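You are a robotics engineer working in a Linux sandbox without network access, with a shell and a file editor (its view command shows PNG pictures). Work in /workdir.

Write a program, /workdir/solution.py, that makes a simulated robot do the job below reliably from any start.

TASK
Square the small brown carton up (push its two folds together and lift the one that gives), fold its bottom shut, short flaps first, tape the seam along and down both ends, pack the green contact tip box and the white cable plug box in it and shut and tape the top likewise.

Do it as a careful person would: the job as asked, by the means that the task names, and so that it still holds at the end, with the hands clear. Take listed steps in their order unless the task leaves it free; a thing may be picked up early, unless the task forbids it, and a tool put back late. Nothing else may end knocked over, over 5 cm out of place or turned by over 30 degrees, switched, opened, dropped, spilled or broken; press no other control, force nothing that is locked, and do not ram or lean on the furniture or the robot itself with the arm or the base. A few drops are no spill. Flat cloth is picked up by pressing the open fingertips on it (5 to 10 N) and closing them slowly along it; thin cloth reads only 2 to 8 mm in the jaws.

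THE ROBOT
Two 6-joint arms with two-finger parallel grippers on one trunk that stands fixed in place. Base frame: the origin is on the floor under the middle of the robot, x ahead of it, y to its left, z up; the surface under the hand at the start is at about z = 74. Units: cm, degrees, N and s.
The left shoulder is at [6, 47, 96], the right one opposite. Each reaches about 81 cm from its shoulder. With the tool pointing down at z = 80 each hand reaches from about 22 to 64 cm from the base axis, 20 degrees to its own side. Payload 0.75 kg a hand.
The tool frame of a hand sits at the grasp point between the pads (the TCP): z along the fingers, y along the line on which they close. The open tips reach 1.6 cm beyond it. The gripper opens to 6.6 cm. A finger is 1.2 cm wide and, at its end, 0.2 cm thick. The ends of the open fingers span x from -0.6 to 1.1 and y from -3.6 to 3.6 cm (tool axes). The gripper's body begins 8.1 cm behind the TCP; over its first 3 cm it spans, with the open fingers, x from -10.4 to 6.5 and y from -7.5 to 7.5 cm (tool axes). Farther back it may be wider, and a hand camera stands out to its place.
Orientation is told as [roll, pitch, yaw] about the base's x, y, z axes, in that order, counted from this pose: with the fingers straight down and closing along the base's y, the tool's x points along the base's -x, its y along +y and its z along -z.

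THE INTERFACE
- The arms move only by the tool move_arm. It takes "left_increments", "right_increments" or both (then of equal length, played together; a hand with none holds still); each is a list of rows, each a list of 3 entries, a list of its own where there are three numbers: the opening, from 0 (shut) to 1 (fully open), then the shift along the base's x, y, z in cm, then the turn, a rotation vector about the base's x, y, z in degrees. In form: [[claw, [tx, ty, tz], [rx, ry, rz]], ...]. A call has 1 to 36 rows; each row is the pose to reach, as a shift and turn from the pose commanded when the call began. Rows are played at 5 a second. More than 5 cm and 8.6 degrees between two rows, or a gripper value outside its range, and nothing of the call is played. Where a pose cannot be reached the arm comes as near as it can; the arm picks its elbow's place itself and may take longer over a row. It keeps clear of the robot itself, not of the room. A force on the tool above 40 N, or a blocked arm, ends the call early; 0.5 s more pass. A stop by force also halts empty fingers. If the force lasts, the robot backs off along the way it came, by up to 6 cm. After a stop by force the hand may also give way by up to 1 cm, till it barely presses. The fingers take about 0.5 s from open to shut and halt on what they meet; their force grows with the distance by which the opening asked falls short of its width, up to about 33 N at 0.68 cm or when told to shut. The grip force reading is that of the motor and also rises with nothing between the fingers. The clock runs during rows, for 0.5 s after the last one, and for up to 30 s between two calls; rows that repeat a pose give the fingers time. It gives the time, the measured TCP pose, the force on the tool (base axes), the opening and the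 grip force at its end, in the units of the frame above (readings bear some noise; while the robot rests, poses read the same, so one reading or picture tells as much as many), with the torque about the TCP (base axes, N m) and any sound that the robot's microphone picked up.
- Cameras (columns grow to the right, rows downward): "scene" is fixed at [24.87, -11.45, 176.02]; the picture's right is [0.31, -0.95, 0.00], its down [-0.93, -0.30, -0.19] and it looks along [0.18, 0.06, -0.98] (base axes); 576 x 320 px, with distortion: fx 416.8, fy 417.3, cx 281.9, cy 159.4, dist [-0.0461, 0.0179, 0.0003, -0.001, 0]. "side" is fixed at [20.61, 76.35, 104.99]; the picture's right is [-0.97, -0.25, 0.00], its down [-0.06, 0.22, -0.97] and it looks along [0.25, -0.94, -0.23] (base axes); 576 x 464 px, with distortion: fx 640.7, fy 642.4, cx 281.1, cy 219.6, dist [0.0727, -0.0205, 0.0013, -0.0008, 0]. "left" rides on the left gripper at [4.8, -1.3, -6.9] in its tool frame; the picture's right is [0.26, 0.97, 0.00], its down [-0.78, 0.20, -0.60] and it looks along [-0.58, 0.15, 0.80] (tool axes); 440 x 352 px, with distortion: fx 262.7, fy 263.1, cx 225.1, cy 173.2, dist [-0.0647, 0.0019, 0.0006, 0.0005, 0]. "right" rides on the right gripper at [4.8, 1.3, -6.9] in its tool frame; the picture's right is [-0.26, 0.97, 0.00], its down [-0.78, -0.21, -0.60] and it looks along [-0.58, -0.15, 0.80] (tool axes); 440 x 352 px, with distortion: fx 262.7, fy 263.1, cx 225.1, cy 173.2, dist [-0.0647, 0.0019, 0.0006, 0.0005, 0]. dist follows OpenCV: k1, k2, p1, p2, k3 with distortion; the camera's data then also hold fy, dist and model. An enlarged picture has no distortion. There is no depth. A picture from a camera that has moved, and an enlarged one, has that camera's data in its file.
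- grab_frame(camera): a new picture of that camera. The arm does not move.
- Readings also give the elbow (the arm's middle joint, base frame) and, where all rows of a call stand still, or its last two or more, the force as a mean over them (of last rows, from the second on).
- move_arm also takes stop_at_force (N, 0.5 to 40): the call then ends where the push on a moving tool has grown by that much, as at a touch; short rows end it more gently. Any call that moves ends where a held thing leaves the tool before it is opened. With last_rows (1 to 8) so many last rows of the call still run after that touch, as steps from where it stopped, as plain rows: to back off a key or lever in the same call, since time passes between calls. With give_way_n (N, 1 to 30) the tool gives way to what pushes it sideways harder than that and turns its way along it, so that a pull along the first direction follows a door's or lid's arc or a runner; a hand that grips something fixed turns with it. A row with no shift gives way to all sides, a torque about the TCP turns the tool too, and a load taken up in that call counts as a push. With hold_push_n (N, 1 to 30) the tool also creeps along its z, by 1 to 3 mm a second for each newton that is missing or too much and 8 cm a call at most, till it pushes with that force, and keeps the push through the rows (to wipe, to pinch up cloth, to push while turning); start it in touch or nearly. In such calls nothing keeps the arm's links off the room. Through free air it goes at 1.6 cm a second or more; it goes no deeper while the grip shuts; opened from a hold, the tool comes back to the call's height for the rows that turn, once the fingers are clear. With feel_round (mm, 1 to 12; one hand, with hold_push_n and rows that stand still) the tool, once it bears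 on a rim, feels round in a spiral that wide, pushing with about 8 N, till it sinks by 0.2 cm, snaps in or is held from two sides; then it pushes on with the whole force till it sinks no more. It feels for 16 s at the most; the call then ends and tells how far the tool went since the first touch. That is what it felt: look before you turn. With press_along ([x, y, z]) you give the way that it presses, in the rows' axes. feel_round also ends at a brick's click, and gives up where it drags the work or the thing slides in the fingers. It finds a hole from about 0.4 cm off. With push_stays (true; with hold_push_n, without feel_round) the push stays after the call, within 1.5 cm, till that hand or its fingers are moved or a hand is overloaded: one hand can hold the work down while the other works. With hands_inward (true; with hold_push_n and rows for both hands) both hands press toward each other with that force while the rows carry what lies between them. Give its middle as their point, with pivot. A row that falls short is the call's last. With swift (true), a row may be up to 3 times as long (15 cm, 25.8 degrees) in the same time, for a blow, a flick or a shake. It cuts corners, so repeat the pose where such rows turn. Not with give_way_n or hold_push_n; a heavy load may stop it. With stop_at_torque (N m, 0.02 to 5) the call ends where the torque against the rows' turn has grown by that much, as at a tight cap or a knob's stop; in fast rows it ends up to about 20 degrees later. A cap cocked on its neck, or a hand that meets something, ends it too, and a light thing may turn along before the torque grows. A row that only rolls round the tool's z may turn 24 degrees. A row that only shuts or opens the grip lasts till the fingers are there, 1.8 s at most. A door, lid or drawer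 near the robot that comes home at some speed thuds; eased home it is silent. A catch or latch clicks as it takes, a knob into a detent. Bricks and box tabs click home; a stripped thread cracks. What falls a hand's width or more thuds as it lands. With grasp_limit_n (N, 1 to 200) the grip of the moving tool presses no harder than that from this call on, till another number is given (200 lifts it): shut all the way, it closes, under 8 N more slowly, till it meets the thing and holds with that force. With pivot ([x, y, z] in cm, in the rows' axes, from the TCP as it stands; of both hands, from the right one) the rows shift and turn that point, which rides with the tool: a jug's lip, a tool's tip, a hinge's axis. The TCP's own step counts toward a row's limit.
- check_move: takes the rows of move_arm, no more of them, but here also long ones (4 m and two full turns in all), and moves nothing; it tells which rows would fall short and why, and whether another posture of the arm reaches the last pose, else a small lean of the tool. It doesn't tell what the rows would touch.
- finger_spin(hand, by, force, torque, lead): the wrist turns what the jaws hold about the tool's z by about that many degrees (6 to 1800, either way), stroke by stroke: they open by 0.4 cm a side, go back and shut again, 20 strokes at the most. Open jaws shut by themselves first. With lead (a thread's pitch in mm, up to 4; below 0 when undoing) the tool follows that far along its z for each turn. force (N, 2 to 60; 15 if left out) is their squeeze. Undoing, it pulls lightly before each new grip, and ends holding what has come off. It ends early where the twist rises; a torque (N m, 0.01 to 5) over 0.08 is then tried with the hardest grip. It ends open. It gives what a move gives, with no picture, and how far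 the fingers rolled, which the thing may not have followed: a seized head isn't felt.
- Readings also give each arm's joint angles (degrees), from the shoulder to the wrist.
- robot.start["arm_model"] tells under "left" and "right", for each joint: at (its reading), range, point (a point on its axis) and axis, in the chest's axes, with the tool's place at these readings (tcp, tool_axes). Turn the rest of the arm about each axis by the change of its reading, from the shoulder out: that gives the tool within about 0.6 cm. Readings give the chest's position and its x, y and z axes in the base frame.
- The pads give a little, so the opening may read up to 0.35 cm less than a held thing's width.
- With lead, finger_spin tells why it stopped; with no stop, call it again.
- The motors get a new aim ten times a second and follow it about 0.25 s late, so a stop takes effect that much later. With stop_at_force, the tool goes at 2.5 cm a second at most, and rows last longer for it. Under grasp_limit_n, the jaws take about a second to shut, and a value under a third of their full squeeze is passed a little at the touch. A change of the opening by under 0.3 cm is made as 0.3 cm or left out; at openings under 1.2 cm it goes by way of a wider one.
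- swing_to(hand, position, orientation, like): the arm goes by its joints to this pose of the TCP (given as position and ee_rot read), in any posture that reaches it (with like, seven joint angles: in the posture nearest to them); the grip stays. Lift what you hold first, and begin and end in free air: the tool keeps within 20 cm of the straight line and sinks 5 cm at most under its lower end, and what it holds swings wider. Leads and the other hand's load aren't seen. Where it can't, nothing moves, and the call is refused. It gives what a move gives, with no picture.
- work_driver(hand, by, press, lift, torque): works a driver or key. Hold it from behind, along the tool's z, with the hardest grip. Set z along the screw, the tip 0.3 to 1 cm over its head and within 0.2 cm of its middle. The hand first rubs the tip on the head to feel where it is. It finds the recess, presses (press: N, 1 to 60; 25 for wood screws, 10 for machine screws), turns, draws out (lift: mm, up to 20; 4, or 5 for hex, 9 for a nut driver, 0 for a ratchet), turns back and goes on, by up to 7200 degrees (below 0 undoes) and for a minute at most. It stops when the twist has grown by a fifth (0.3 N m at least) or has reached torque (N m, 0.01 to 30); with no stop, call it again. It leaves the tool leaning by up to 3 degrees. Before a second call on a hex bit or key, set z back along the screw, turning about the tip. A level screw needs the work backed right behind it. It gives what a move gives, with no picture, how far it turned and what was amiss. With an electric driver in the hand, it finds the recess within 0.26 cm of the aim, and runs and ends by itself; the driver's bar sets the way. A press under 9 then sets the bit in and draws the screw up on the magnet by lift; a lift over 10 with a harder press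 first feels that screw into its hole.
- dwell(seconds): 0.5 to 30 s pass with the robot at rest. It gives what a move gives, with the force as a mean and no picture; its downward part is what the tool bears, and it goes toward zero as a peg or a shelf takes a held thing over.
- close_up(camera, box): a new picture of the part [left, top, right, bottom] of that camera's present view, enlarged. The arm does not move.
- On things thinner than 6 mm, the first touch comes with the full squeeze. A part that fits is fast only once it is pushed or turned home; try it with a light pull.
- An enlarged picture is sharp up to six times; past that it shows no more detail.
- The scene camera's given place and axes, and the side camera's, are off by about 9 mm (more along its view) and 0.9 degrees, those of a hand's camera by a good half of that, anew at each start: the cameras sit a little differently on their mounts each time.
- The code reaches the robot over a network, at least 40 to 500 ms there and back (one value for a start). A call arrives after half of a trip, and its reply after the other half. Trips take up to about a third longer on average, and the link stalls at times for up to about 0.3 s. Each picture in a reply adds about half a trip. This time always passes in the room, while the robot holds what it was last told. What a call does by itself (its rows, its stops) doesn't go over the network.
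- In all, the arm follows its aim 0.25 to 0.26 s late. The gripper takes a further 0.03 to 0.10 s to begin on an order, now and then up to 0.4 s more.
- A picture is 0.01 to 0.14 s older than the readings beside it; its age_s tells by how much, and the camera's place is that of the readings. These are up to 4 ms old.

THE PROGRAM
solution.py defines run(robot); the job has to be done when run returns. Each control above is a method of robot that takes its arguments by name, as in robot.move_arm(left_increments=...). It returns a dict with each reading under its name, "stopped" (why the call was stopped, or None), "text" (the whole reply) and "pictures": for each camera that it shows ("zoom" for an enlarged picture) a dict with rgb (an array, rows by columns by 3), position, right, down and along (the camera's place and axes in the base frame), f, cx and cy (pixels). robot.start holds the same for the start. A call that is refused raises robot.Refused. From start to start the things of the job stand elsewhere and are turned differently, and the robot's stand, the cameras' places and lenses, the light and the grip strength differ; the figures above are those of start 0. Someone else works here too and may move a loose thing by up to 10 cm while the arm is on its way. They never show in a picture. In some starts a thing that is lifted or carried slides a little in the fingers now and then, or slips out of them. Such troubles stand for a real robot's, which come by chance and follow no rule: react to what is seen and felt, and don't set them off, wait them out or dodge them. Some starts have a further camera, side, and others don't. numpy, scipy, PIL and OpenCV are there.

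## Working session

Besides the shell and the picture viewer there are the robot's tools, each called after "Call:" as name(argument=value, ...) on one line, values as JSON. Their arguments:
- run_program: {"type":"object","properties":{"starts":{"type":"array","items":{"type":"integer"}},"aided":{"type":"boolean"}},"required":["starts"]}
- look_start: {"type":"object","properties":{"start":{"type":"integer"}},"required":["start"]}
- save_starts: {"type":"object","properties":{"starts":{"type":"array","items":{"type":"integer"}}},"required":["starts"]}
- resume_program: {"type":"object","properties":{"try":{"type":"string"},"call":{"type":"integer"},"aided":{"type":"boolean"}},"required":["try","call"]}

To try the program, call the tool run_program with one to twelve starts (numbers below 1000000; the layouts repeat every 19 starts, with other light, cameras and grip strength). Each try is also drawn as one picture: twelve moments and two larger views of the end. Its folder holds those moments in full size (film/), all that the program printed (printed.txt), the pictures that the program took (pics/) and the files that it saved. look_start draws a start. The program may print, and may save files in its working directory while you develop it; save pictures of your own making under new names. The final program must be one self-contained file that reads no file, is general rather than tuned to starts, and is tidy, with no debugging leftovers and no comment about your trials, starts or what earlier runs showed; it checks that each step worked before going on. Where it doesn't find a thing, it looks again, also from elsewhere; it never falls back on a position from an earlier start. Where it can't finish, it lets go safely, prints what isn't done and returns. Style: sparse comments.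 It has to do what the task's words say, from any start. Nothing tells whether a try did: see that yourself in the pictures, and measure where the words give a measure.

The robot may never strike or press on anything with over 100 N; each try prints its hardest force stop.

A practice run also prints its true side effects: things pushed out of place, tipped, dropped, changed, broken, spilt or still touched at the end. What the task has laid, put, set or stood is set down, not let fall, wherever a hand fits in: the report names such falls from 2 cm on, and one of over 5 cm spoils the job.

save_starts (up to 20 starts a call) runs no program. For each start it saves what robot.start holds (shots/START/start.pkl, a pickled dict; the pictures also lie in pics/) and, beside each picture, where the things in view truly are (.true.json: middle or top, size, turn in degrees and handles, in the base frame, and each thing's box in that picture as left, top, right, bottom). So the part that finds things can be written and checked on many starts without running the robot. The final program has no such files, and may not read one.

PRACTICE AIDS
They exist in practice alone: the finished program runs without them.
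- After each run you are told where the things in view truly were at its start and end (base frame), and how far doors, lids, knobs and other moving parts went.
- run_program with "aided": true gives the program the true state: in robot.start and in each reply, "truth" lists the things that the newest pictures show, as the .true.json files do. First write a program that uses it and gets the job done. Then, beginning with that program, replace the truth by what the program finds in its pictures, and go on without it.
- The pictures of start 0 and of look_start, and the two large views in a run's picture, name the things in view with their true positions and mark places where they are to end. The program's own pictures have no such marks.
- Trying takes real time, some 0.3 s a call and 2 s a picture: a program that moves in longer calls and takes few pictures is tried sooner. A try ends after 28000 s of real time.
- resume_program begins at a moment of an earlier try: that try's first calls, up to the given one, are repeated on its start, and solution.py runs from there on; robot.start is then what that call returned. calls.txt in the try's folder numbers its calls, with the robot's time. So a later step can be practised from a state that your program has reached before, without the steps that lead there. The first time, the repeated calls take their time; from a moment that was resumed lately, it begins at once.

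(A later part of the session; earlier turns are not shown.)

```bash
cd /workdir && ls -la src dev && wc -l src/*.py && cat src/a_geom.py src/b_arm.py
```

```text
dev:
total 108
drwxr-xr-x 2 agent agent 4096 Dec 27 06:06 .
drwxr-xr-x 9 agent agent 4096 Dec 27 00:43 ..
-rwxr-xr-x 1 agent agent 1629 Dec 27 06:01 b.py
-rwxr-xr-x 1 agent agent  817 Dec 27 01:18 build.sh
-rw-r--r-- 1 agent agent 1274 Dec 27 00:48 cal.py
-rw-r--r-- 1 agent agent  241 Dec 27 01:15 dq.py
-rw-r--r-- 1 agent agent  483 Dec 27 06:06 ed.py
-rw-r--r-- 1 agent agent 1738 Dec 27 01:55 env.py
-rw-r--r-- 1 agent agent  442 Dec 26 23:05 k.py
-rwxr-xr-x 1 agent agent  171 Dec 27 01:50 l.sh
-rwxr-xr-x 1 agent agent  359 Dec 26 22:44 last.sh
-rw-r--r-- 1 agent agent  714 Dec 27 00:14 lay.py
-rw-r--r-- 1 agent agent 8495 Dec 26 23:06 lib0.py
-rw-r--r-- 1 agent agent 7132 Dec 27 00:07 lib1.py
-rw-r--r-- 1 agent agent  853 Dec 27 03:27 loc.py
-rwxr-xr-x 1 agent agent  679 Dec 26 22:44 mk.sh
-rw-r--r-- 1 agent agent 6784 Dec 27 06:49 mock.py
-rwxr-xr-x 1 agent agent  373 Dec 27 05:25 mockall.sh
-rw-r--r-- 1 agent agent  654 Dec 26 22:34 mont.py
-rw-r--r-- 1 agent agent 1552 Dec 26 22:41 off.py
-rw-r--r-- 1 agent agent  193 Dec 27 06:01 order.py
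-rwxr-xr-x 1 agent agent  251 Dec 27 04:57 s.sh
-rw-r--r-- 1 agent agent  140 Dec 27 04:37 steps.sh

src:
total 116
drwxr-xr-x 2 agent agent  4096 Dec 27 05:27 .
drwxr-xr-x 9 agent agent  4096 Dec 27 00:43 ..
-rw-r--r-- 1 agent agent  2768 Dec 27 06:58 a_geom.py
-rw-r--r-- 1 agent agent 16172 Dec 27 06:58 b_arm.py
-rw-r--r-- 1 agent agent 17270 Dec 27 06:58 c_eye.py
-rw-r--r-- 1 agent agent 24074 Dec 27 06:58 d_job.py
-rw-r--r-- 1 agent agent  9633 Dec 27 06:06 dev_head.py
-rw-r--r-- 1 agent agent 11106 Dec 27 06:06 e_flaps.py
-rw-r--r-- 1 agent agent  8871 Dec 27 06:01 f_tape.py
-rw-r--r-- 1 agent agent  4455 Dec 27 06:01 g_pack.py
  113 src/a_geom.py
  319 src/b_arm.py
  359 src/c_eye.py
  447 src/d_job.py
  145 src/dev_head.py
  220 src/e_flaps.py
  186 src/f_tape.py
   90 src/g_pack.py
 1879 total
"""Erect a flat carton, shut and tape its bottom, pack two boxes in it, shut and tape its top.

Units are cm, degrees and N, in the robot's base frame.
"""
import re
from collections import namedtuple
from contextlib import contextmanager, suppress
from copy import copy
from functools import cached_property
from itertools import groupby

import cv2
import numpy as np
from scipy.optimize import least_squares, minimize
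from scipy.spatial.transform import Rotation

X, Y, Z = np.eye(3)
DOWN = np.diag([-1.0, 1.0, -1.0])
TABLE = 74.0
PLATFORM_FRONT, PLATFORM_TOP = 18.0, 83.3
TIP, OPEN = 1.6, 6.6
BOARD = 0.35

Pose = namedtuple("Pose", "p R opening q", defaults=[None, None])


class Trouble(Exception):
    """A step did not work."""


@contextmanager
def carrying_on():
    """For a step that is tried again if it does not work."""
    try:
        yield
    except Trouble as trouble:
        print(f"Trying again: {trouble}.")
        log("  RETRY", trouble, '>'.join(f.name for f in traceback.extract_tb(trouble.__traceback__)[1:]))


def vec(*values):
    return np.array(values, float)


def unit(v):
    return np.asarray(v, float) / np.linalg.norm(v)


def sin(angle):
    return np.sin(np.radians(angle))


def cos(angle):
    return np.cos(np.radians(angle))


def wrap(angle, period=360):
    return (angle + period / 2) % period - period / 2


def heading(angle):
    return vec(cos(angle), sin(angle), 0)


def bearing(v):
    return np.degrees(np.arctan2(v[1], v[0]))


def rot(axis, angle):
    return cv2.Rodrigues(unit(axis) * np.radians(angle))[0]


def from_rotvec(v):
    return cv2.Rodrigues(np.radians(np.asarray(v, float)))[0]


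def to_rotvec(R):
    return np.degrees(Rotation.from_matrix(R).as_rotvec())


def aim(azimuth, lean, roll=0):
    """Fingers leaning from straight down toward azimuth; at roll 0 the bracket is on that side."""
    return rot(Z, azimuth) @ rot(Y, -lean) @ DOWN @ rot(Z, roll)


def by_tip(tip, R, opening=None):
    return Pose(tip - TIP * R[:, 2], R, opening)


def by_corner(corner, R, opening=None):
    """Pose with the lower corner of the leaning fingertips at a point."""
    return Pose(corner - R @ vec(1.1, 0, TIP), R, opening)


def shifted(pose, shift, opening=None):
    return Pose(pose.p + shift, pose.R, opening)


def backed(pose, distance, opening=None):
    return shifted(pose, -distance * pose.R[:, 2], opening)


def steps_between(a, b, speed, turn):
    most = max(np.linalg.norm(b.p - a.p) / speed, np.linalg.norm(to_rotvec(b.R @ a.R.T)) / turn)
    return max(1, int(np.ceil(most - 1e-6)))


def between(a, b, steps):
    turn = to_rotvec(b.R @ a.R.T)
    return [Pose(a.p + (b.p - a.p) * t, from_rotvec(turn * t) @ a.R, b.opening)
            for t in np.arange(1, steps) / steps] + [b]


# ---------------------------------------------------------------- arms

LIMITS = vec([-175, 175], [-104, 70], [2, 162], [-175, 175], [-105, 126], [-175, 175])
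UPPER_ARM, FOREARM, WRIST = vec(5.955, 0, 30), 30.0, 20.0
FLANGE = rot(Y, -90) @ DOWN
FRICTION = vec(0.25, 0.95, 0.62, 0.37, 0.42, 0.37)  # degrees that a moving joint trails by
COMPLIANCE = vec(0.31, 0.55, 0.3, 0.78, 0.5, 1.5)  # degrees per N m
SAG = (3.8 * Z, vec(0, 0, -12))
# Outline of the gripper in its tool frame: tips, rail, camera, bracket, motor.
OUTLINE = vec([0, 3.6, 1.6], [0, -3.6, 1.6], [0, 7.5, -8.5], [0, -7.5, -8.5], [0, 7.5, -11],
              [0, -7.5, -11], [6.5, 0, -7], [-10.4, 0, -8.5], [-10.4, 0, -13], [3, 0, -20], [-3, 0, -20])


def leeway(q):
    """How far joints are from their limits and from the straight wrist."""
    return min((q - LIMITS[:, 0]).min(), (LIMITS[:, 1] - q).min(), 1.5 * (abs(q[4]) - 6))


class Hand:
    """One arm. Poses and joints are the true ones; only `reading` and `command` are the motors'."""

    def __init__(self, name, readings):
        self.name = name
        self.side = 1 if name == "right" else -1
        self.shoulder = vec(*readings["chest position"]) + readings["arm_model"][name]["point"][1]
        self.offsets, self.bias = np.zeros(6), np.zeros(6)
        self.opening, self.push, self.interrupted = OPEN, None, None
        self.free()
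        self.read(readings)
        self.lose_command(self.reading)

    def take(self, thing, weight, centre, solid=OUTLINE):
        """Allow from now on for a thing in the fingers, told in the tool's frame."""
        self.busy, self.holds, self.load, self.outline = True, thing, (weight * Z, centre), np.vstack([OUTLINE, solid])

    def free(self):
        self.busy, self.holds, self.load, self.outline = False, None, None, OUTLINE

    def read(self, readings):
        turn = Rotation.from_euler("xyz", readings[self.name + "_ee_rot"], degrees=True)
        self.reading = Pose(vec(*readings[self.name + "_position"]), turn.as_matrix() @ DOWN)
        self.motors = np.delete(vec(*readings[self.name + "_joint angles"]), 2)
        self.width = readings[self.name + "_grip_width"]

    @property
    def at(self):
        return self.pose_of(self.motors + self.offsets)

    def lose_command(self, guess):
        """The robot has set its commanded pose itself, somewhere near the guess."""
        self.command, self.in_step = guess, False
        self.restart()

    def restart(self):
        """Plan the next move from where the hand is, not from where it was meant to be."""
        self.goal, self.q = self.at, self.motors + self.offsets
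        asked = self.solve(self.command, self.motors)
        lag = 0 if asked is None else asked - self.motors - self.bias - self.give(self.q)
        self.lag = np.clip(lag / FRICTION, -1, 1)

    def chain(self, q):
        base = rot(Z, self.side * q[0])
        elbow = self.shoulder + base @ rot(Y, q[1]) @ UPPER_ARM
        forearm = base @ rot(Y, q[1] + q[2] - 90)
        wrist = elbow + FOREARM * forearm[:, 0]
        rolled = forearm @ rot(X, self.side * q[3])
        R = rolled @ rot(Y, q[4]) @ rot(X, self.side * q[5]) @ FLANGE
        axes = [self.side * Z, base[:, 1], base[:, 1], self.side * forearm[:, 0], rolled[:, 1], self.side * R[:, 2]]
        points = [self.shoulder, self.shoulder, elbow, wrist, wrist, wrist]
        return Pose(wrist + WRIST * R[:, 2], R), np.array(axes), np.array(points)

    def pose_of(self, q):
        return self.chain(q)[0]

    def stretch(self, pose):
        return np.linalg.norm(pose.p - WRIST * pose.R[:, 2] - self.shoulder)

    def off_platform(self, pose):
        points = pose.p + self.outline @ pose.R.T
        return np.maximum(points[:, 0] - PLATFORM_FRONT, points[:, 2] - PLATFORM_TOP).min()

    def postures(self, pose):
        """The joints for a pose, with the wrist bent one way and the other."""
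        d = pose.p - WRIST * pose.R[:, 2] - self.shoulder
        length, upper = np.linalg.norm(d), np.linalg.norm(UPPER_ARM)
        if length > upper + FOREARM - 0.05:
            return []
        rise = np.arctan2(d[2], np.hypot(d[0], d[1]))
        up = rise + np.arccos((upper ** 2 + length ** 2 - FOREARM ** 2) / (2 * upper * length))
        down = rise - np.arccos((FOREARM ** 2 + length ** 2 - upper ** 2) / (2 * FOREARM * length))
        q2 = 90 - np.degrees(up + np.arctan2(UPPER_ARM[0], UPPER_ARM[2]))
        q3 = 90 - np.degrees(down) - q2
        M = (rot(Z, bearing(d)) @ rot(Y, q2 + q3 - 90)).T @ pose.R @ FLANGE.T
        q5 = np.degrees(np.arccos(np.clip(M[0, 0], -1, 1)))
        q1, q4, q6 = self.side * vec(bearing(d), bearing([-M[2, 0], M[1, 0]]), bearing([M[0, 2], M[0, 1]]))
        return [vec(q1, q2, q3, q4, q5, q6), vec(q1, q2, q3, wrap(q4 + 180), -q5, wrap(q6 + 180))]

    def solve(self, pose, near):
        """The joints for a pose, with the wrist bent the same way as in `near`; None if it is too far."""
        options = self.postures(pose)
        return near + wrap(options[int(near[4] < 0)] - near) if options else None

    def plan(self, path):
        """The leeway that a path leaves, and the posture to begin it in."""
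        poses = [path[0]] + [p for a, b in zip(path, path[1:]) for p in between(a, b, steps_between(a, b, 3, 6))]
        reach = 8 * min(min(60.3 - self.stretch(pose), self.off_platform(pose) - 2.5) for pose in poses)
        if reach < 0:
            return reach, None
        options = []
        for first in self.postures(path[0]):
            worst, q = min(reach, 25), first
            for pose in poses:
                q = self.solve(pose, q)
                worst = min(worst, leeway(q))
            options.append((worst, first))
        return max(options, key=lambda option: min(option[0], 12) + 4 * (option[1][4] * self.q[4] > 0))

    def choose(self, paths, enough=10):
        """The first of the paths that suits the arm well, or else the one that suits it best."""
        best, best_margin = None, 0
        for path in paths:
            margin = self.plan(path)[0]
            if margin > enough:
                return path
            if margin > best_margin:
                best, best_margin = path, margin
        if best is None:
            raise Trouble(f"the {self.name} hand cannot reach its work")
        return best

    def lowest(self, pose):
        return pose.p[2] + (self.outline @ pose.R[2]).min()

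    def lift(self, q, floor):
        """Postures that go straight up, as far as reach and wrist allow, till the hand is above a height."""
        way, pose = [q], self.pose_of(q)
        while self.lowest(pose) < floor - 0.1:
            pose = shifted(pose, min(floor - self.lowest(pose), 3.5) * Z)
            while self.stretch(pose) > 60.2:
                pose = shifted(pose, unit((self.shoulder - pose.p + WRIST * pose.R[:, 2]) * vec(1, 1, 0)) / 4)
            q = self.solve(pose, way[-1])
            if leeway(q) < min(leeway(way[-1]), 9) or abs(q[3] - way[-1][3]) > 15:
                q[3:] = way[-1][3:]
            way.append(q)
            pose = self.pose_of(q)
        return way

    def route(self, q, floor, opening=None):
        """Up to the floor, over by the joints, and down to a posture."""
        up, down = self.lift(self.q, floor), self.lift(q, floor)[::-1]
        steps = int(np.abs((down[0] - up[-1]) * vec(1, 1, 1, 0.8, 0.8, 0.6)).max() / 3.5) + 1
        over = np.linspace(up[-1], down[0], steps + 1)[1:-1]
        for joints in over:
            while self.lowest(self.pose_of(joints)) < floor - 1:
                joints[1] -= 0.5
        return ([self.pose_of(joints)._replace(q=joints) for joints in up[1:]]
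                + [self.pose_of(joints)._replace(opening=opening, q=joints) for joints in (*over, *down, q, q)])

    def leg(self, target, steps):
        if target.q is None:
            return between(self.goal, target, steps)
        return [self.pose_of(q)._replace(opening=target.opening, q=q) for q in np.linspace(self.q, target.q, steps + 1)[1:]]

    def torques(self, q, force, point):
        pose, axes, points = self.chain(q)
        return (np.cross(pose.p + pose.R @ point - points, force) * axes).sum(axis=1) / 100

    def give(self, q, push=None):
        loads = [load for load in (SAG, self.load, push) if load is not None]
        return COMPLIANCE * sum(self.torques(q, *load) for load in loads)

    def advance(self, pose, push):
        """Take the pose as the goal; returns the command that allows for the joints' friction and give."""
        q = self.solve(pose, self.q) if pose.q is None else pose.q
        if q is None:
            raise Trouble(f"the {self.name} hand cannot reach {np.round(pose.p)}")
        self.lag = np.clip(self.lag + (q - self.q) / 0.12, -1, 1)
        self.goal, self.q, self.push, self.interrupted = Pose(pose.p, pose.R), q, push, None
        if pose.opening is not None:
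            self.opening = pose.opening
        asked = q - self.offsets + self.bias + FRICTION * self.lag + self.give(q, push)
        return self.pose_of(asked)._replace(opening=self.opening)


class Arms:
    def __init__(self, robot):
        self.robot = robot
        self.left, self.right = Hand("left", robot.start), Hand("right", robot.start)
        self.rips = 0

    def call(self, control, **arguments):
        try:
            reply = getattr(self.robot, control)(**arguments)
        except self.robot.Refused as refusal:
            raise Trouble(f"the robot refused a move ({refusal})") from None
        self.left.read(reply)
        self.right.read(reply)
        self.rips += sum(line.count("rip") for line in reply["text"].splitlines() if line.startswith("heard"))
        return reply

    def rows_for(self, paths, speed, turn, push):
        """Commands for each hand, and for each row the number of the pose that it leads to."""
        rows, numbers = {hand: [hand.command] for hand in paths}, []
        for number in range(max(map(len, paths.values()))):
            targets = {hand: path[min(number, len(path) - 1)] for hand, path in paths.items()}
            steps = max(steps_between(hand.goal, target, speed, turn) for hand, target in targets.items())
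            legs = {hand: hand.leg(target, steps) for hand, target in targets.items()}
            for step in range(steps):
                commands = {hand: hand.advance(leg[step], push.get(hand)) for hand, leg in legs.items()}
                parts = max(steps_between(rows[hand][-1], row, 4.8, 8.3) for hand, row in commands.items())
                for hand, row in commands.items():
                    rows[hand] += between(rows[hand][-1], row, parts)
                numbers += [number] * parts
        return {hand: row[1:] for hand, row in rows.items()}, numbers

    def play(self, rows):
        """One call. If it is cut short harmlessly, returns its last row and whether that row is done with."""
        before = {hand: (hand.reading, hand.width) for hand in (self.left, self.right)}
        reply = self.call("move_arm", **{hand.name + "_increments": [
            [row.opening / OPEN, (row.p - hand.command.p).tolist(), to_rotvec(row.R @ hand.command.R.T).tolist()]
            for row in rows[hand]] for hand in rows})
        short = re.search(r"(\w+) hand out of reach.*?row (\d+).*?short by ([\d.]+)", reply["text"])
        if reply["stopped"]:
            for hand, (reading, _) in before.items():
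                if hand not in rows and hand.busy:
                    hand.interrupted = hand.goal
                hand.lose_command(hand.reading if hand in rows else reading)
            for hand, (_, width) in before.items():
                if hand.opening == 0 and hand.width < width / 2 - 0.02:
                    hand.free()
                    raise Trouble("a thing slipped out of the fingers")
            if "left the tool" not in reply["stopped"]:
                raise Trouble("the arm was stopped: " + reply["stopped"])
            return int((re.findall(r"row (\d+)", reply["stopped"]) or [1])[0]) - 1, False
        last = int(short[2]) - 1 if short else -1
        for hand in rows:
            hand.command = rows[hand][last]
            if short:
                hand.lose_command(hand.command if hand.name != short[1] or float(short[3]) < 1 else hand.reading)
        return (last, True) if short else None

    def move(self, paths, speed=2.5, turn=5.5, push=None):
        """Lead hands through their lists of poses in step, allowing for the forces that they are to push with."""
        paths = {hand: [path] if isinstance(path, Pose) else path for hand, path in paths.items()}
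        push = dict(push or {})
        for _ in range(8):
            for hand in (self.left, self.right):
                # A stop of one arm also takes the other's push away.
                if hand.interrupted and hand not in paths:
                    paths[hand], push[hand] = [hand.interrupted], hand.push
            rows, numbers = self.rows_for(paths, speed, turn, push)
            for first in range(0, len(numbers), 36):
                cut = self.play({hand: rows[hand][first:first + 36] for hand in paths})
                if cut:
                    break
            else:
                return
            done = numbers[first + cut[0]] + cut[1]
            if done > numbers[-1]:
                return
            paths = {hand: path[min(done, len(path) - 1):] for hand, path in paths.items()}
        raise Trouble("the arm cannot follow its path")

    def press(self, poses, push=None, speed=1.2):
        self.move({hand: [pose] * 2 for hand, pose in poses.items()}, speed, push=push)

    def settle(self, *hands, within=0.2):
        """Work off what the hands miss their goals by. For free air only."""
        for _ in range(2):
            off = [hand for hand in hands if np.linalg.norm(hand.at.p - hand.goal.p) > within]
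            if not off:
                return
            for hand in off:
                miss = np.clip(hand.q - hand.motors - hand.offsets, -1.5, 1.5)
                hand.bias, hand.q = hand.bias + miss, hand.q - miss
            self.move({hand: [hand.goal] * 2 for hand in off})

    def grip(self, hand, opening):
        self.move({hand: [hand.goal._replace(opening=opening)] * 4})
        return hand.width

    def swing(self, hand, q):
        """Go by the robot's own joint move, after which the commanded pose is known exactly."""
        pose = hand.pose_of(q - hand.offsets + hand.give(q))
        angles = Rotation.from_matrix(pose.R @ DOWN.T).as_euler("xyz", degrees=True)
        reply = self.call("swing_to", hand=hand.name, position=pose.p.tolist(), orientation=angles.tolist(),
                          like=np.insert(q - hand.offsets, 2, 0).tolist())
        if reply["stopped"]:
            hand.lose_command(hand.reading)
        else:
            hand.command, hand.in_step = pose, True
            hand.restart()

    def flip_wrist(self, hand, q, floor):
        """Plain moves do not get through the straight wrist, so swing through it, high up at the robot's side."""
        straight = vec(0, -30, 100, (hand.q[3] + q[3]) / 2, 14 * np.sign(hand.q[4]), (hand.q[5] + q[5]) / 2)
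        self.move({hand: hand.route(straight, floor)}, 4, 7.5)
        self.swing(hand, straight * vec(1, 1, 1, 1, -1, 1))

    def travel(self, paths, floor):
        """Bring hands to the beginning of their paths, in postures that suit all of the path."""
        routes = {}
        for hand, path in paths.items():
            path = [path] if isinstance(path, Pose) else path
            if np.abs(hand.motors + hand.offsets - hand.q).max() > 20:
                hand.restart()
            q = hand.plan(path)[1]
            if q is None:
                raise Trouble(f"the {hand.name} hand cannot reach {np.round(path[0].p)}")
            if q[4] * hand.q[4] < 0:
                self.flip_wrist(hand, q, floor)
            routes[hand], hand.bias = hand.route(q, floor, path[0].opening), np.zeros(6)
        self.move(routes, 4, 7.5)
        for hand, route in routes.items():
            if not hand.in_step:
                with suppress(Trouble):
                    self.swing(hand, route[-1].q)
```

```bash
cd /workdir && cat src/c_eye.py
```

```text
# ---------------------------------------------------------------- seeing

PER_CM = 3
MAP = np.dstack(np.meshgrid(np.arange(10, 85, 1 / PER_CM), np.arange(-95, 55, 1 / PER_CM), 0, indexing="ij"))


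def block(x, y, z):
    return vec(*[(i, j, k) for i in x for j in y for k in z])


def drum(radius, z):
    return vec(*[radius * heading(angle) + k * Z for angle in range(0, 360, 15) for k in z])


def footprint(solids, border=0.0, origin=MAP[0, 0], shape=MAP.shape[:2]):
    """Mask on the map of convex solids seen from above."""
    mask = np.zeros(shape, np.uint8)
    for corners in solids:
        pixels = (corners - origin)[:, 1::-1] * PER_CM * 16
        cv2.fillConvexPoly(mask, cv2.convexHull(pixels.astype(np.int32)), 1, shift=4)
    return cv2.distanceTransform(1 - mask, cv2.DIST_L2, 3) <= border * PER_CM


def stencil(solids, border=0.0):
    """Footprint about the origin, to be slid over the map."""
    reach = int(np.linalg.norm(np.vstack(solids)[:, :2], axis=1).max() + border + 1)
    return footprint(solids, border, vec(-reach, -reach, 0), (2 * reach * PER_CM + 1,) * 2)


def share(mask, shape):
    """For each place on the map, how much of the stencil the mask covers."""
    return cv2.filter2D(mask.astype(np.float32), -1, (shape / shape.sum()).astype(np.float32), borderType=cv2.BORDER_CONSTANT)


class View:
    """A picture and the place of the camera that took it."""

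    def __init__(self, picture):
        self.rgb = picture["rgb"]
        self.axes = np.column_stack([picture[k] for k in ("right", "down", "along")])
        self.position = vec(*picture["position"])
        self.focal = vec(picture["f"], picture.get("fy") or picture["f"])
        self.middle = vec(picture["cx"], picture["cy"])
        self.bend = np.zeros(5) if picture.get("dist") is None else vec(*picture["dist"])
        self.size = self.rgb.shape[1::-1]

    @cached_property
    def colours(self):
        return Colours(self.rgb)

    def moved(self, R, position):
        view = copy(self)
        view.axes, view.position = R @ self.axes, position
        return view

    def slopes_of(self, points):
        local = (points - self.position) @ self.axes
        return local[..., :2] / np.maximum(local[..., 2:], 1)

    def slopes_at(self, pixels):
        flat = (pixels - self.middle) / self.focal
        return cv2.undistortPoints(flat.reshape(-1, 1, 2), np.eye(3), self.bend).reshape(flat.shape)

    def project(self, points):
        flat = self.slopes_of(points)
        r2 = np.minimum((flat ** 2).sum(axis=-1, keepdims=True), 2)
        return self.middle + self.focal * flat * (1 + self.bend[0] * r2 + self.bend[1] * r2 ** 2)

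    def scale(self, point):
        return self.focal[0] / max((point - self.position) @ self.axes[:, 2], 1)

    def from_above(self, height):
        """Colours of the picture, laid out on the map at this height."""
        return Colours(sample(self.rgb, self.project(MAP + height * Z)))

    def fill(self, solids):
        """Mask of convex solids, each given by its corners."""
        mask = np.zeros(self.size[::-1], np.uint8)
        for corners in solids:
            cv2.fillConvexPoly(mask, cv2.convexHull((self.project(corners) * 16).astype(np.int32)), 1, shift=4)
        return mask > 0

    def agreement(self, thing, place):
        """Grows with how much of a thing's colour its outline takes in, and falls with the bare table in it."""
        inside = self.fill(thing.at(place))
        return int(getattr(self.colours, thing.colour)[inside].sum()) - 3 * int(self.colours.blue[inside].sum())

    def match(self, solids, rays):
        """For each ray, the two corners (numbered through all solids) of the outline's nearest side."""
        gaps, ends, first = [], [], 0
        for corners in solids:
            seen = self.slopes_of(corners)
            hull = cv2.convexHull(seen.astype(np.float32), returnPoints=False)[:, 0]
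            sides = np.column_stack([hull, np.roll(hull, -1)])
            normals = (seen[sides[:, 1]] - seen[hull])[:, ::-1] * vec(1, -1)
            outside = (rays @ normals.T - (seen[hull] * normals).sum(axis=1)) / np.linalg.norm(normals, axis=1)
            gaps.append(outside.max(axis=1))
            ends.append(first + sides[outside.argmax(axis=1)])
            first += len(corners)
        return np.array(ends)[np.argmin(gaps, axis=0), np.arange(len(rays))]

    def misses(self, solids, rays, ends):
        """How far the rays pass outside their sides of the outline, in units of what can be expected."""
        corners = np.vstack(solids)
        a, b = self.slopes_of(corners)[ends.T]
        normals = (b - a)[:, ::-1] * vec(1, -1)
        depth = np.linalg.norm(corners[ends].mean(axis=1) - self.position, axis=1)
        return ((rays - a) * normals).sum(axis=1) / np.linalg.norm(normals, axis=1) / np.hypot(0.6 / self.focal[0], 0.08 / depth)

    def rim(self, colour, solids, slack):
        """Rays to where a thing of that colour, near these solids, borders on the table."""
        scale = self.scale(solids[0].mean(axis=0))
        core, middle = self.fill(solids), self.project(np.vstack(solids).mean(axis=0))
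        near = cv2.distanceTransform((~core).astype(np.uint8), cv2.DIST_L2, 3) < slack * scale
        parts = [part for part in blobs(closed(getattr(self.colours, colour) & near, 5))
                 if (part & core).sum() > 0.1 * part.sum() > 0.6 * scale ** 2]
        steps = np.linspace(-4, 4, 17)
        found = [np.zeros((0, 2))]
        for part in parts:
            line = max(cv2.findContours(part.astype(np.uint8), cv2.RETR_EXTERNAL, cv2.CHAIN_APPROX_NONE)[0], key=len)
            line = line[:, 0].astype(float)
            out = (np.roll(line, -4, axis=0) - np.roll(line, 4, axis=0))[:, ::-1] * vec(-1, 1)
            out /= np.linalg.norm(out, axis=1, keepdims=True) + 1e-9
            across = line[:, None] + steps[:, None] * out[:, None]
            hues = sample(self.colours.hue, across)
            contrast = np.median(self.colours.hue[part], axis=0) - hues[:, -1]
            share = np.einsum("nsc,nc->ns", hues - hues[:, -1:], contrast) / ((contrast ** 2).sum(axis=1)[:, None] + 1e-9)
            crossing = np.clip(2 * np.maximum.accumulate(share[:, ::-1], axis=1) - 0.5, 0, 1).sum(axis=1) / 2
            on_table = sample(self.colours.blue.astype(np.float32), across[:, -1:])[:, 0] > 0.9
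            outer = ((line - middle) * out).sum(axis=1) > 0
            found.append((line + (crossing - 4.25)[:, None] * out)[on_table & outer & (crossing > 1) & (crossing < 7.5)])
        found = np.vstack(found)
        return self.slopes_at(found[::max(4, int(1.5 * scale))]) if len(found) > 15 else np.zeros((0, 2))


def sample(image, pixels):
    return cv2.remap(image, pixels.astype(np.float32), None, cv2.INTER_LINEAR)


class Colours:
    """Masks of the colours, with the light balanced on the blue table top."""

    def __init__(self, rgb):
        smooth = cv2.GaussianBlur(rgb.astype(np.float32), (0, 0), 0.8)
        r, g, b = cv2.split(smooth)
        table = smooth[(b > 1.35 * r + 8) & (b > 1.1 * g) & (b < 1.6 * g)]
        if len(table) > 1000:
            smooth *= np.float32([89, 120, 156]) / np.median(table, axis=0)
            r, g, b = cv2.split(smooth)
        self.warmth = warmth = (r - b) / (r + b + 20)
        redness = (r - g) / (r + g + 20)
        self.hue = smooth / (r + g + b + 10)[..., None]
        self.light = np.maximum(np.maximum(r, g), b)
        self.green = (g - np.maximum(r, b)) / (g + 20) > 0.08
        self.blue = (warmth < -0.13) & (b > g) & (b > 55)
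        self.red = (redness > 0.18) & (g - b < 0.22 * (r - g))
        self.orange = (warmth > 0.37) & (redness > 0.1) & ~self.red
        self.fiery = self.red | self.orange
        self.brown = (warmth > 0.13) & (warmth < 0.4) & (redness > 0.03) & (r > 55) & ~self.red
        self.white = (np.abs(warmth) < 0.1) & (self.light > 150) & ~self.green


def blobs(mask, clean=3):
    """Masks of the connected parts, largest first."""
    mask = cv2.morphologyEx(mask.astype(np.uint8), cv2.MORPH_OPEN, np.ones((clean, clean), np.uint8))
    _, labels, stats, _ = cv2.connectedComponentsWithStats(mask)
    return [labels == 1 + i for i in np.argsort(-stats[1:, cv2.CC_STAT_AREA])[:20]]


def closed(mask, size):
    disc = cv2.getStructuringElement(cv2.MORPH_ELLIPSE, (size, size))
    return cv2.morphologyEx(mask.astype(np.uint8), cv2.MORPH_CLOSE, disc) > 0


def on_table(place, height=0.0):
    return vec(place[0], place[1], TABLE + height)


class Thing:
    """Something made of convex solids. Its place is x, y and yaw, then any angles that its shape has."""

    def __init__(self, name, colour, *solids):
        self.name, self.colour, self.solids = name, colour, solids
        self.size = np.ptp(np.vstack(solids), axis=0)

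    def shape(self):
        return self.solids

    def at(self, place):
        return [corners @ rot(Z, place[2]).T + on_table(place) for corners in self.shape(*place[3:])]


class Box(Thing):
    def __init__(self, name, colour, length, width, height):
        super().__init__(name, colour, block((-length / 2, length / 2), (-width / 2, width / 2), (0, height)))

    def roll_over(self):
        self.__init__(self.name, self.colour, *self.size[[0, 2, 1]])


def turned(corners, axis, angle, about):
    return (corners - about) @ rot(axis, angle).T + about


class Sleeve(Thing):
    """The carton lying on a long wall, from flat to square; its place is the middle of that wall."""

    def shape(self, angle=2):
        bottom, right, left, top, near_fold, far_fold = self.solids
        shift = 17 * vec(cos(angle) - cos(2), 0, sin(angle) - sin(2))
        return (bottom, turned(right, -Y, angle - 2, vec(12.15, 0, BOARD)), turned(left, -Y, angle - 2, vec(-11.95, 0, BOARD)),
                top + shift, near_fold, far_fold + shift)


class Carton(Thing):
    """The standing carton; x runs along it to the robot's right, y across it away from the robot."""

    def shape(self, skew, far, near, short):
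        top = self.size[2] * Z
        long_flap, short_flap = block((-11.85, 11.85), (8.5, 8.85), (0, 8.5)), block((12, 12.35), (-8.3, 8.3), (0, 8.3))
        flaps = [turned(long_flap, X, far, 8.5 * Y), turned(long_flap, X, near, 8.5 * Y) * vec(1, -1, 1),
                 turned(short_flap, -Y, short, 12 * X), turned(short_flap, -Y, short, 12 * X) * vec(-1, 1, 1)]
        shear = np.eye(3) + sin(skew) * np.outer(Y, X)
        return [self.solids[0] @ shear] + [(flap + top) @ shear for flap in flaps]


def panel(x, half, z):
    return vec(*[(i, j, h + k) for i, h in zip(x, z) for j in (-half, half) for k in (0, BOARD)])


FLAT = Sleeve("flat carton", "brown",
              panel((-11.65, 12), 13.65, (0, 0)), panel((12.3, 28.7), 13.37, (0, 0.6)),
              panel((-11.7, 4.7), 13.37, (0.3, 0.95)), panel((5, 28.92), 13.73, (0.95, 1)),
              block((-12.07, 0), (-5, 5), (0, 0.67)), block((17, 29.32), (-5, 5), (0.6, 1.35)))
UPTURNED = Carton("carton", "brown", block((-12.35, 12.35), (-8.85, 8.85), (0, 18.65)))
UPRIGHT = Carton("carton", "brown", block((-12.35, 12.35), (-8.85, 8.85), (0, 10.25)))
GREEN_BOX = Box("green contact tip box", "green", 9.92, 4.96, 3.48)
WHITE_BOX = Box("white cable plug box", "white", 12.54, 5.58, 4.5)
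GUN = Thing("tape gun", "fiery", drum(5.3, (0.5, 5.3)), block((-18.4, -5.6), (-3.9, -1.7), (1.2, 4.6)))


def fit_outlines(scene, start, spread, colours, slack):
    """Settings for which the outlines of the solids lie on the rims seen.

    scene(settings) gives a list of views and, for each colour, a list of solids.
    Returns the settings, how unsure each is, and the share of the rims that fit.
    """
    def misses(x):
        views, models = scene(x)
        return np.concatenate([(x - start) / spread] + [views[i].misses(models[k], rays, ends[i, k]) for (i, k), rays in rims.items()])

    def weighed(x):
        found = misses(x)
        found[len(x):] *= np.sqrt(1 / (1 + (found[len(x):] / width) ** 2))
        return found

    x, rims = start, {}
    for width in (12, 6, 3, 2, 2):
        views, models = scene(x)
        if width in (12, 3):
            rims = {(i, k): view.rim(colour, model, slack if width == 12 else 1.5)
                    for i, view in enumerate(views) for k, (colour, model) in enumerate(zip(colours, models))}
            rims = {key: rays for key, rays in rims.items() if len(rays)}
        ends = {(i, k): views[i].match(models[k], rays) for (i, k), rays in rims.items()}
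        fit = least_squares(weighed, x, max_nfev=8)
        x = fit.x
    fitting = np.abs(misses(x)[len(x):]) < 3
    return x, np.sqrt(np.diag(np.linalg.inv(fit.jac.T @ fit.jac))), fitting.sum() / (len(fitting) + 1)


def spot(view, thing, yaws, shoulder, near, within):
    """Rough place of a thing, where a patch of its colour and shape lies on the table."""
    angles = () if near is None else near[3:]
    height = np.vstack(thing.shape(*angles))[:, 2].max()
    colours = view.from_above(TABLE + max(0.6 * height, height - 2))
    inside = getattr(colours, thing.colour)
    if isinstance(thing, Carton):
        inside = footprint([MAP[part] for part in blobs(closed(inside, 9), 1)])
    best, top = None, 0.55
    for yaw in yaws if not isinstance(thing, Carton) else near[2] + vec(*yaws):
        solids = thing.at((0, 0, yaw, *angles))
        around = stencil(solids, 2.5)
        core = np.pad(stencil(solids), (len(around) - len(stencil(solids))) // 2)
        score = share(inside, core) + share(0.4 * colours.blue - 0.6 * inside, around & ~core)
        score[np.linalg.norm(MAP[..., :2] - shoulder[:2], axis=2) > 85] = 0
        if near is not None:
            score[np.linalg.norm(MAP[..., :2] - near[:2], axis=2) > within] = 0
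        if score.max() > top:
            best, top = vec(*MAP.reshape(-1, 3)[score.argmax()][:2], yaw, *angles), score.max()
    return best


class Eyes:
    """The cameras, placed where they truly are."""

    def __init__(self, arms):
        self.arms = arms
        self.corrections = {name: np.zeros(6) for name in ("left", "right", "scene")}
        self.calibrated = False
        self.overhead = "scene", View(arms.robot.start["pictures"]["scene"]), None

    def shoot(self, camera, box=None):
        """A view as the robot reports it, with the joints of the arm that carries the camera."""
        if box is None:
            picture = self.arms.robot.grab_frame(camera=camera)["pictures"][camera]
        else:
            picture = self.arms.robot.close_up(camera=camera, box=box)["pictures"]["zoom"]
        view, hand = View(picture), getattr(self.arms, camera, None)
        if hand is None:
            return camera, view, None
        tool = hand.reading
        return camera, view.moved(tool.R.T, (view.position - tool.p) @ tool.R), hand.motors

    def place(self, shot):
        camera, view, motors = shot
        correction = self.corrections[camera]
        view = view.moved(from_rotvec(correction[:3]), view.position + correction[3:])
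        if motors is None:
            return view
        hand = getattr(self.arms, camera)
        tool = hand.pose_of(motors + hand.offsets)
        return view.moved(tool.R, tool.p + tool.R @ view.position)

    def view(self, camera):
        return self.place(self.shoot(camera))

    def shoot_round(self, solids, border=5.0):
        """An enlarged overhead picture of these solids."""
        whole, corners = self.place(self.overhead), np.vstack(solids)
        pixels = whole.project(corners)
        border *= whole.scale(corners.mean(axis=0))
        low = np.clip(pixels.min(axis=0) - border, 0, vec(*whole.size) - 30)
        high = np.clip(pixels.max(axis=0) + border, low + 30, whole.size)
        return self.shoot("scene", [int(v) for v in (*low, *high)])

    def locate(self, thing, guess, views):
        """Exact place of a thing that lies near the guess, or None."""
        spread = vec(3, 3, 12, 12, 12, 12, 12)[:len(guess)]
        place, unsure, fitting = fit_outlines(lambda x: (views, [thing.at(x)]), guess, spread, [thing.colour], 3)
        good = fitting > (0.7 if self.calibrated else 0.35) and unsure[:2].max() < 0.2 and unsure[2] < 1.5
        return place if good else None

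    def calibrate(self, shots, places):
        """Find the joint offsets and camera mounts that explain all outlines of the things at once."""
        def scene(x):
            self.arms.left.offsets, self.arms.right.offsets = x[:6], x[6:12]
            self.corrections = dict(zip(self.corrections, x[12:30].reshape(3, 6)))
            return [self.place(shot) for shot in shots], [thing.at(p) for thing, p in zip(places, x[30:].reshape(-1, 3))]

        spread = np.concatenate([[0.3, 0.25, 0.25, 1, 0.75, 1] * 2, [0.15, 0.15, 0.15, 0.12, 0.12, 0.2] * 2,
                                 [0.25, 0.25, 0.25, 0.25, 0.25, 0.45], [10] * 3 * len(places)])
        x, unsure, fitting = fit_outlines(scene, np.concatenate([np.zeros(30), *places.values()]), spread,
                                          [thing.colour for thing in places], 5)
        scene(x)
        places.update(zip(places, x[30:].reshape(-1, 3)))
        self.calibrated = fitting > 0.93 and unsure[[0, 1, 2, 3, 4, 6, 7, 8, 9, 10]].max() < 0.2
        return self.calibrated
```

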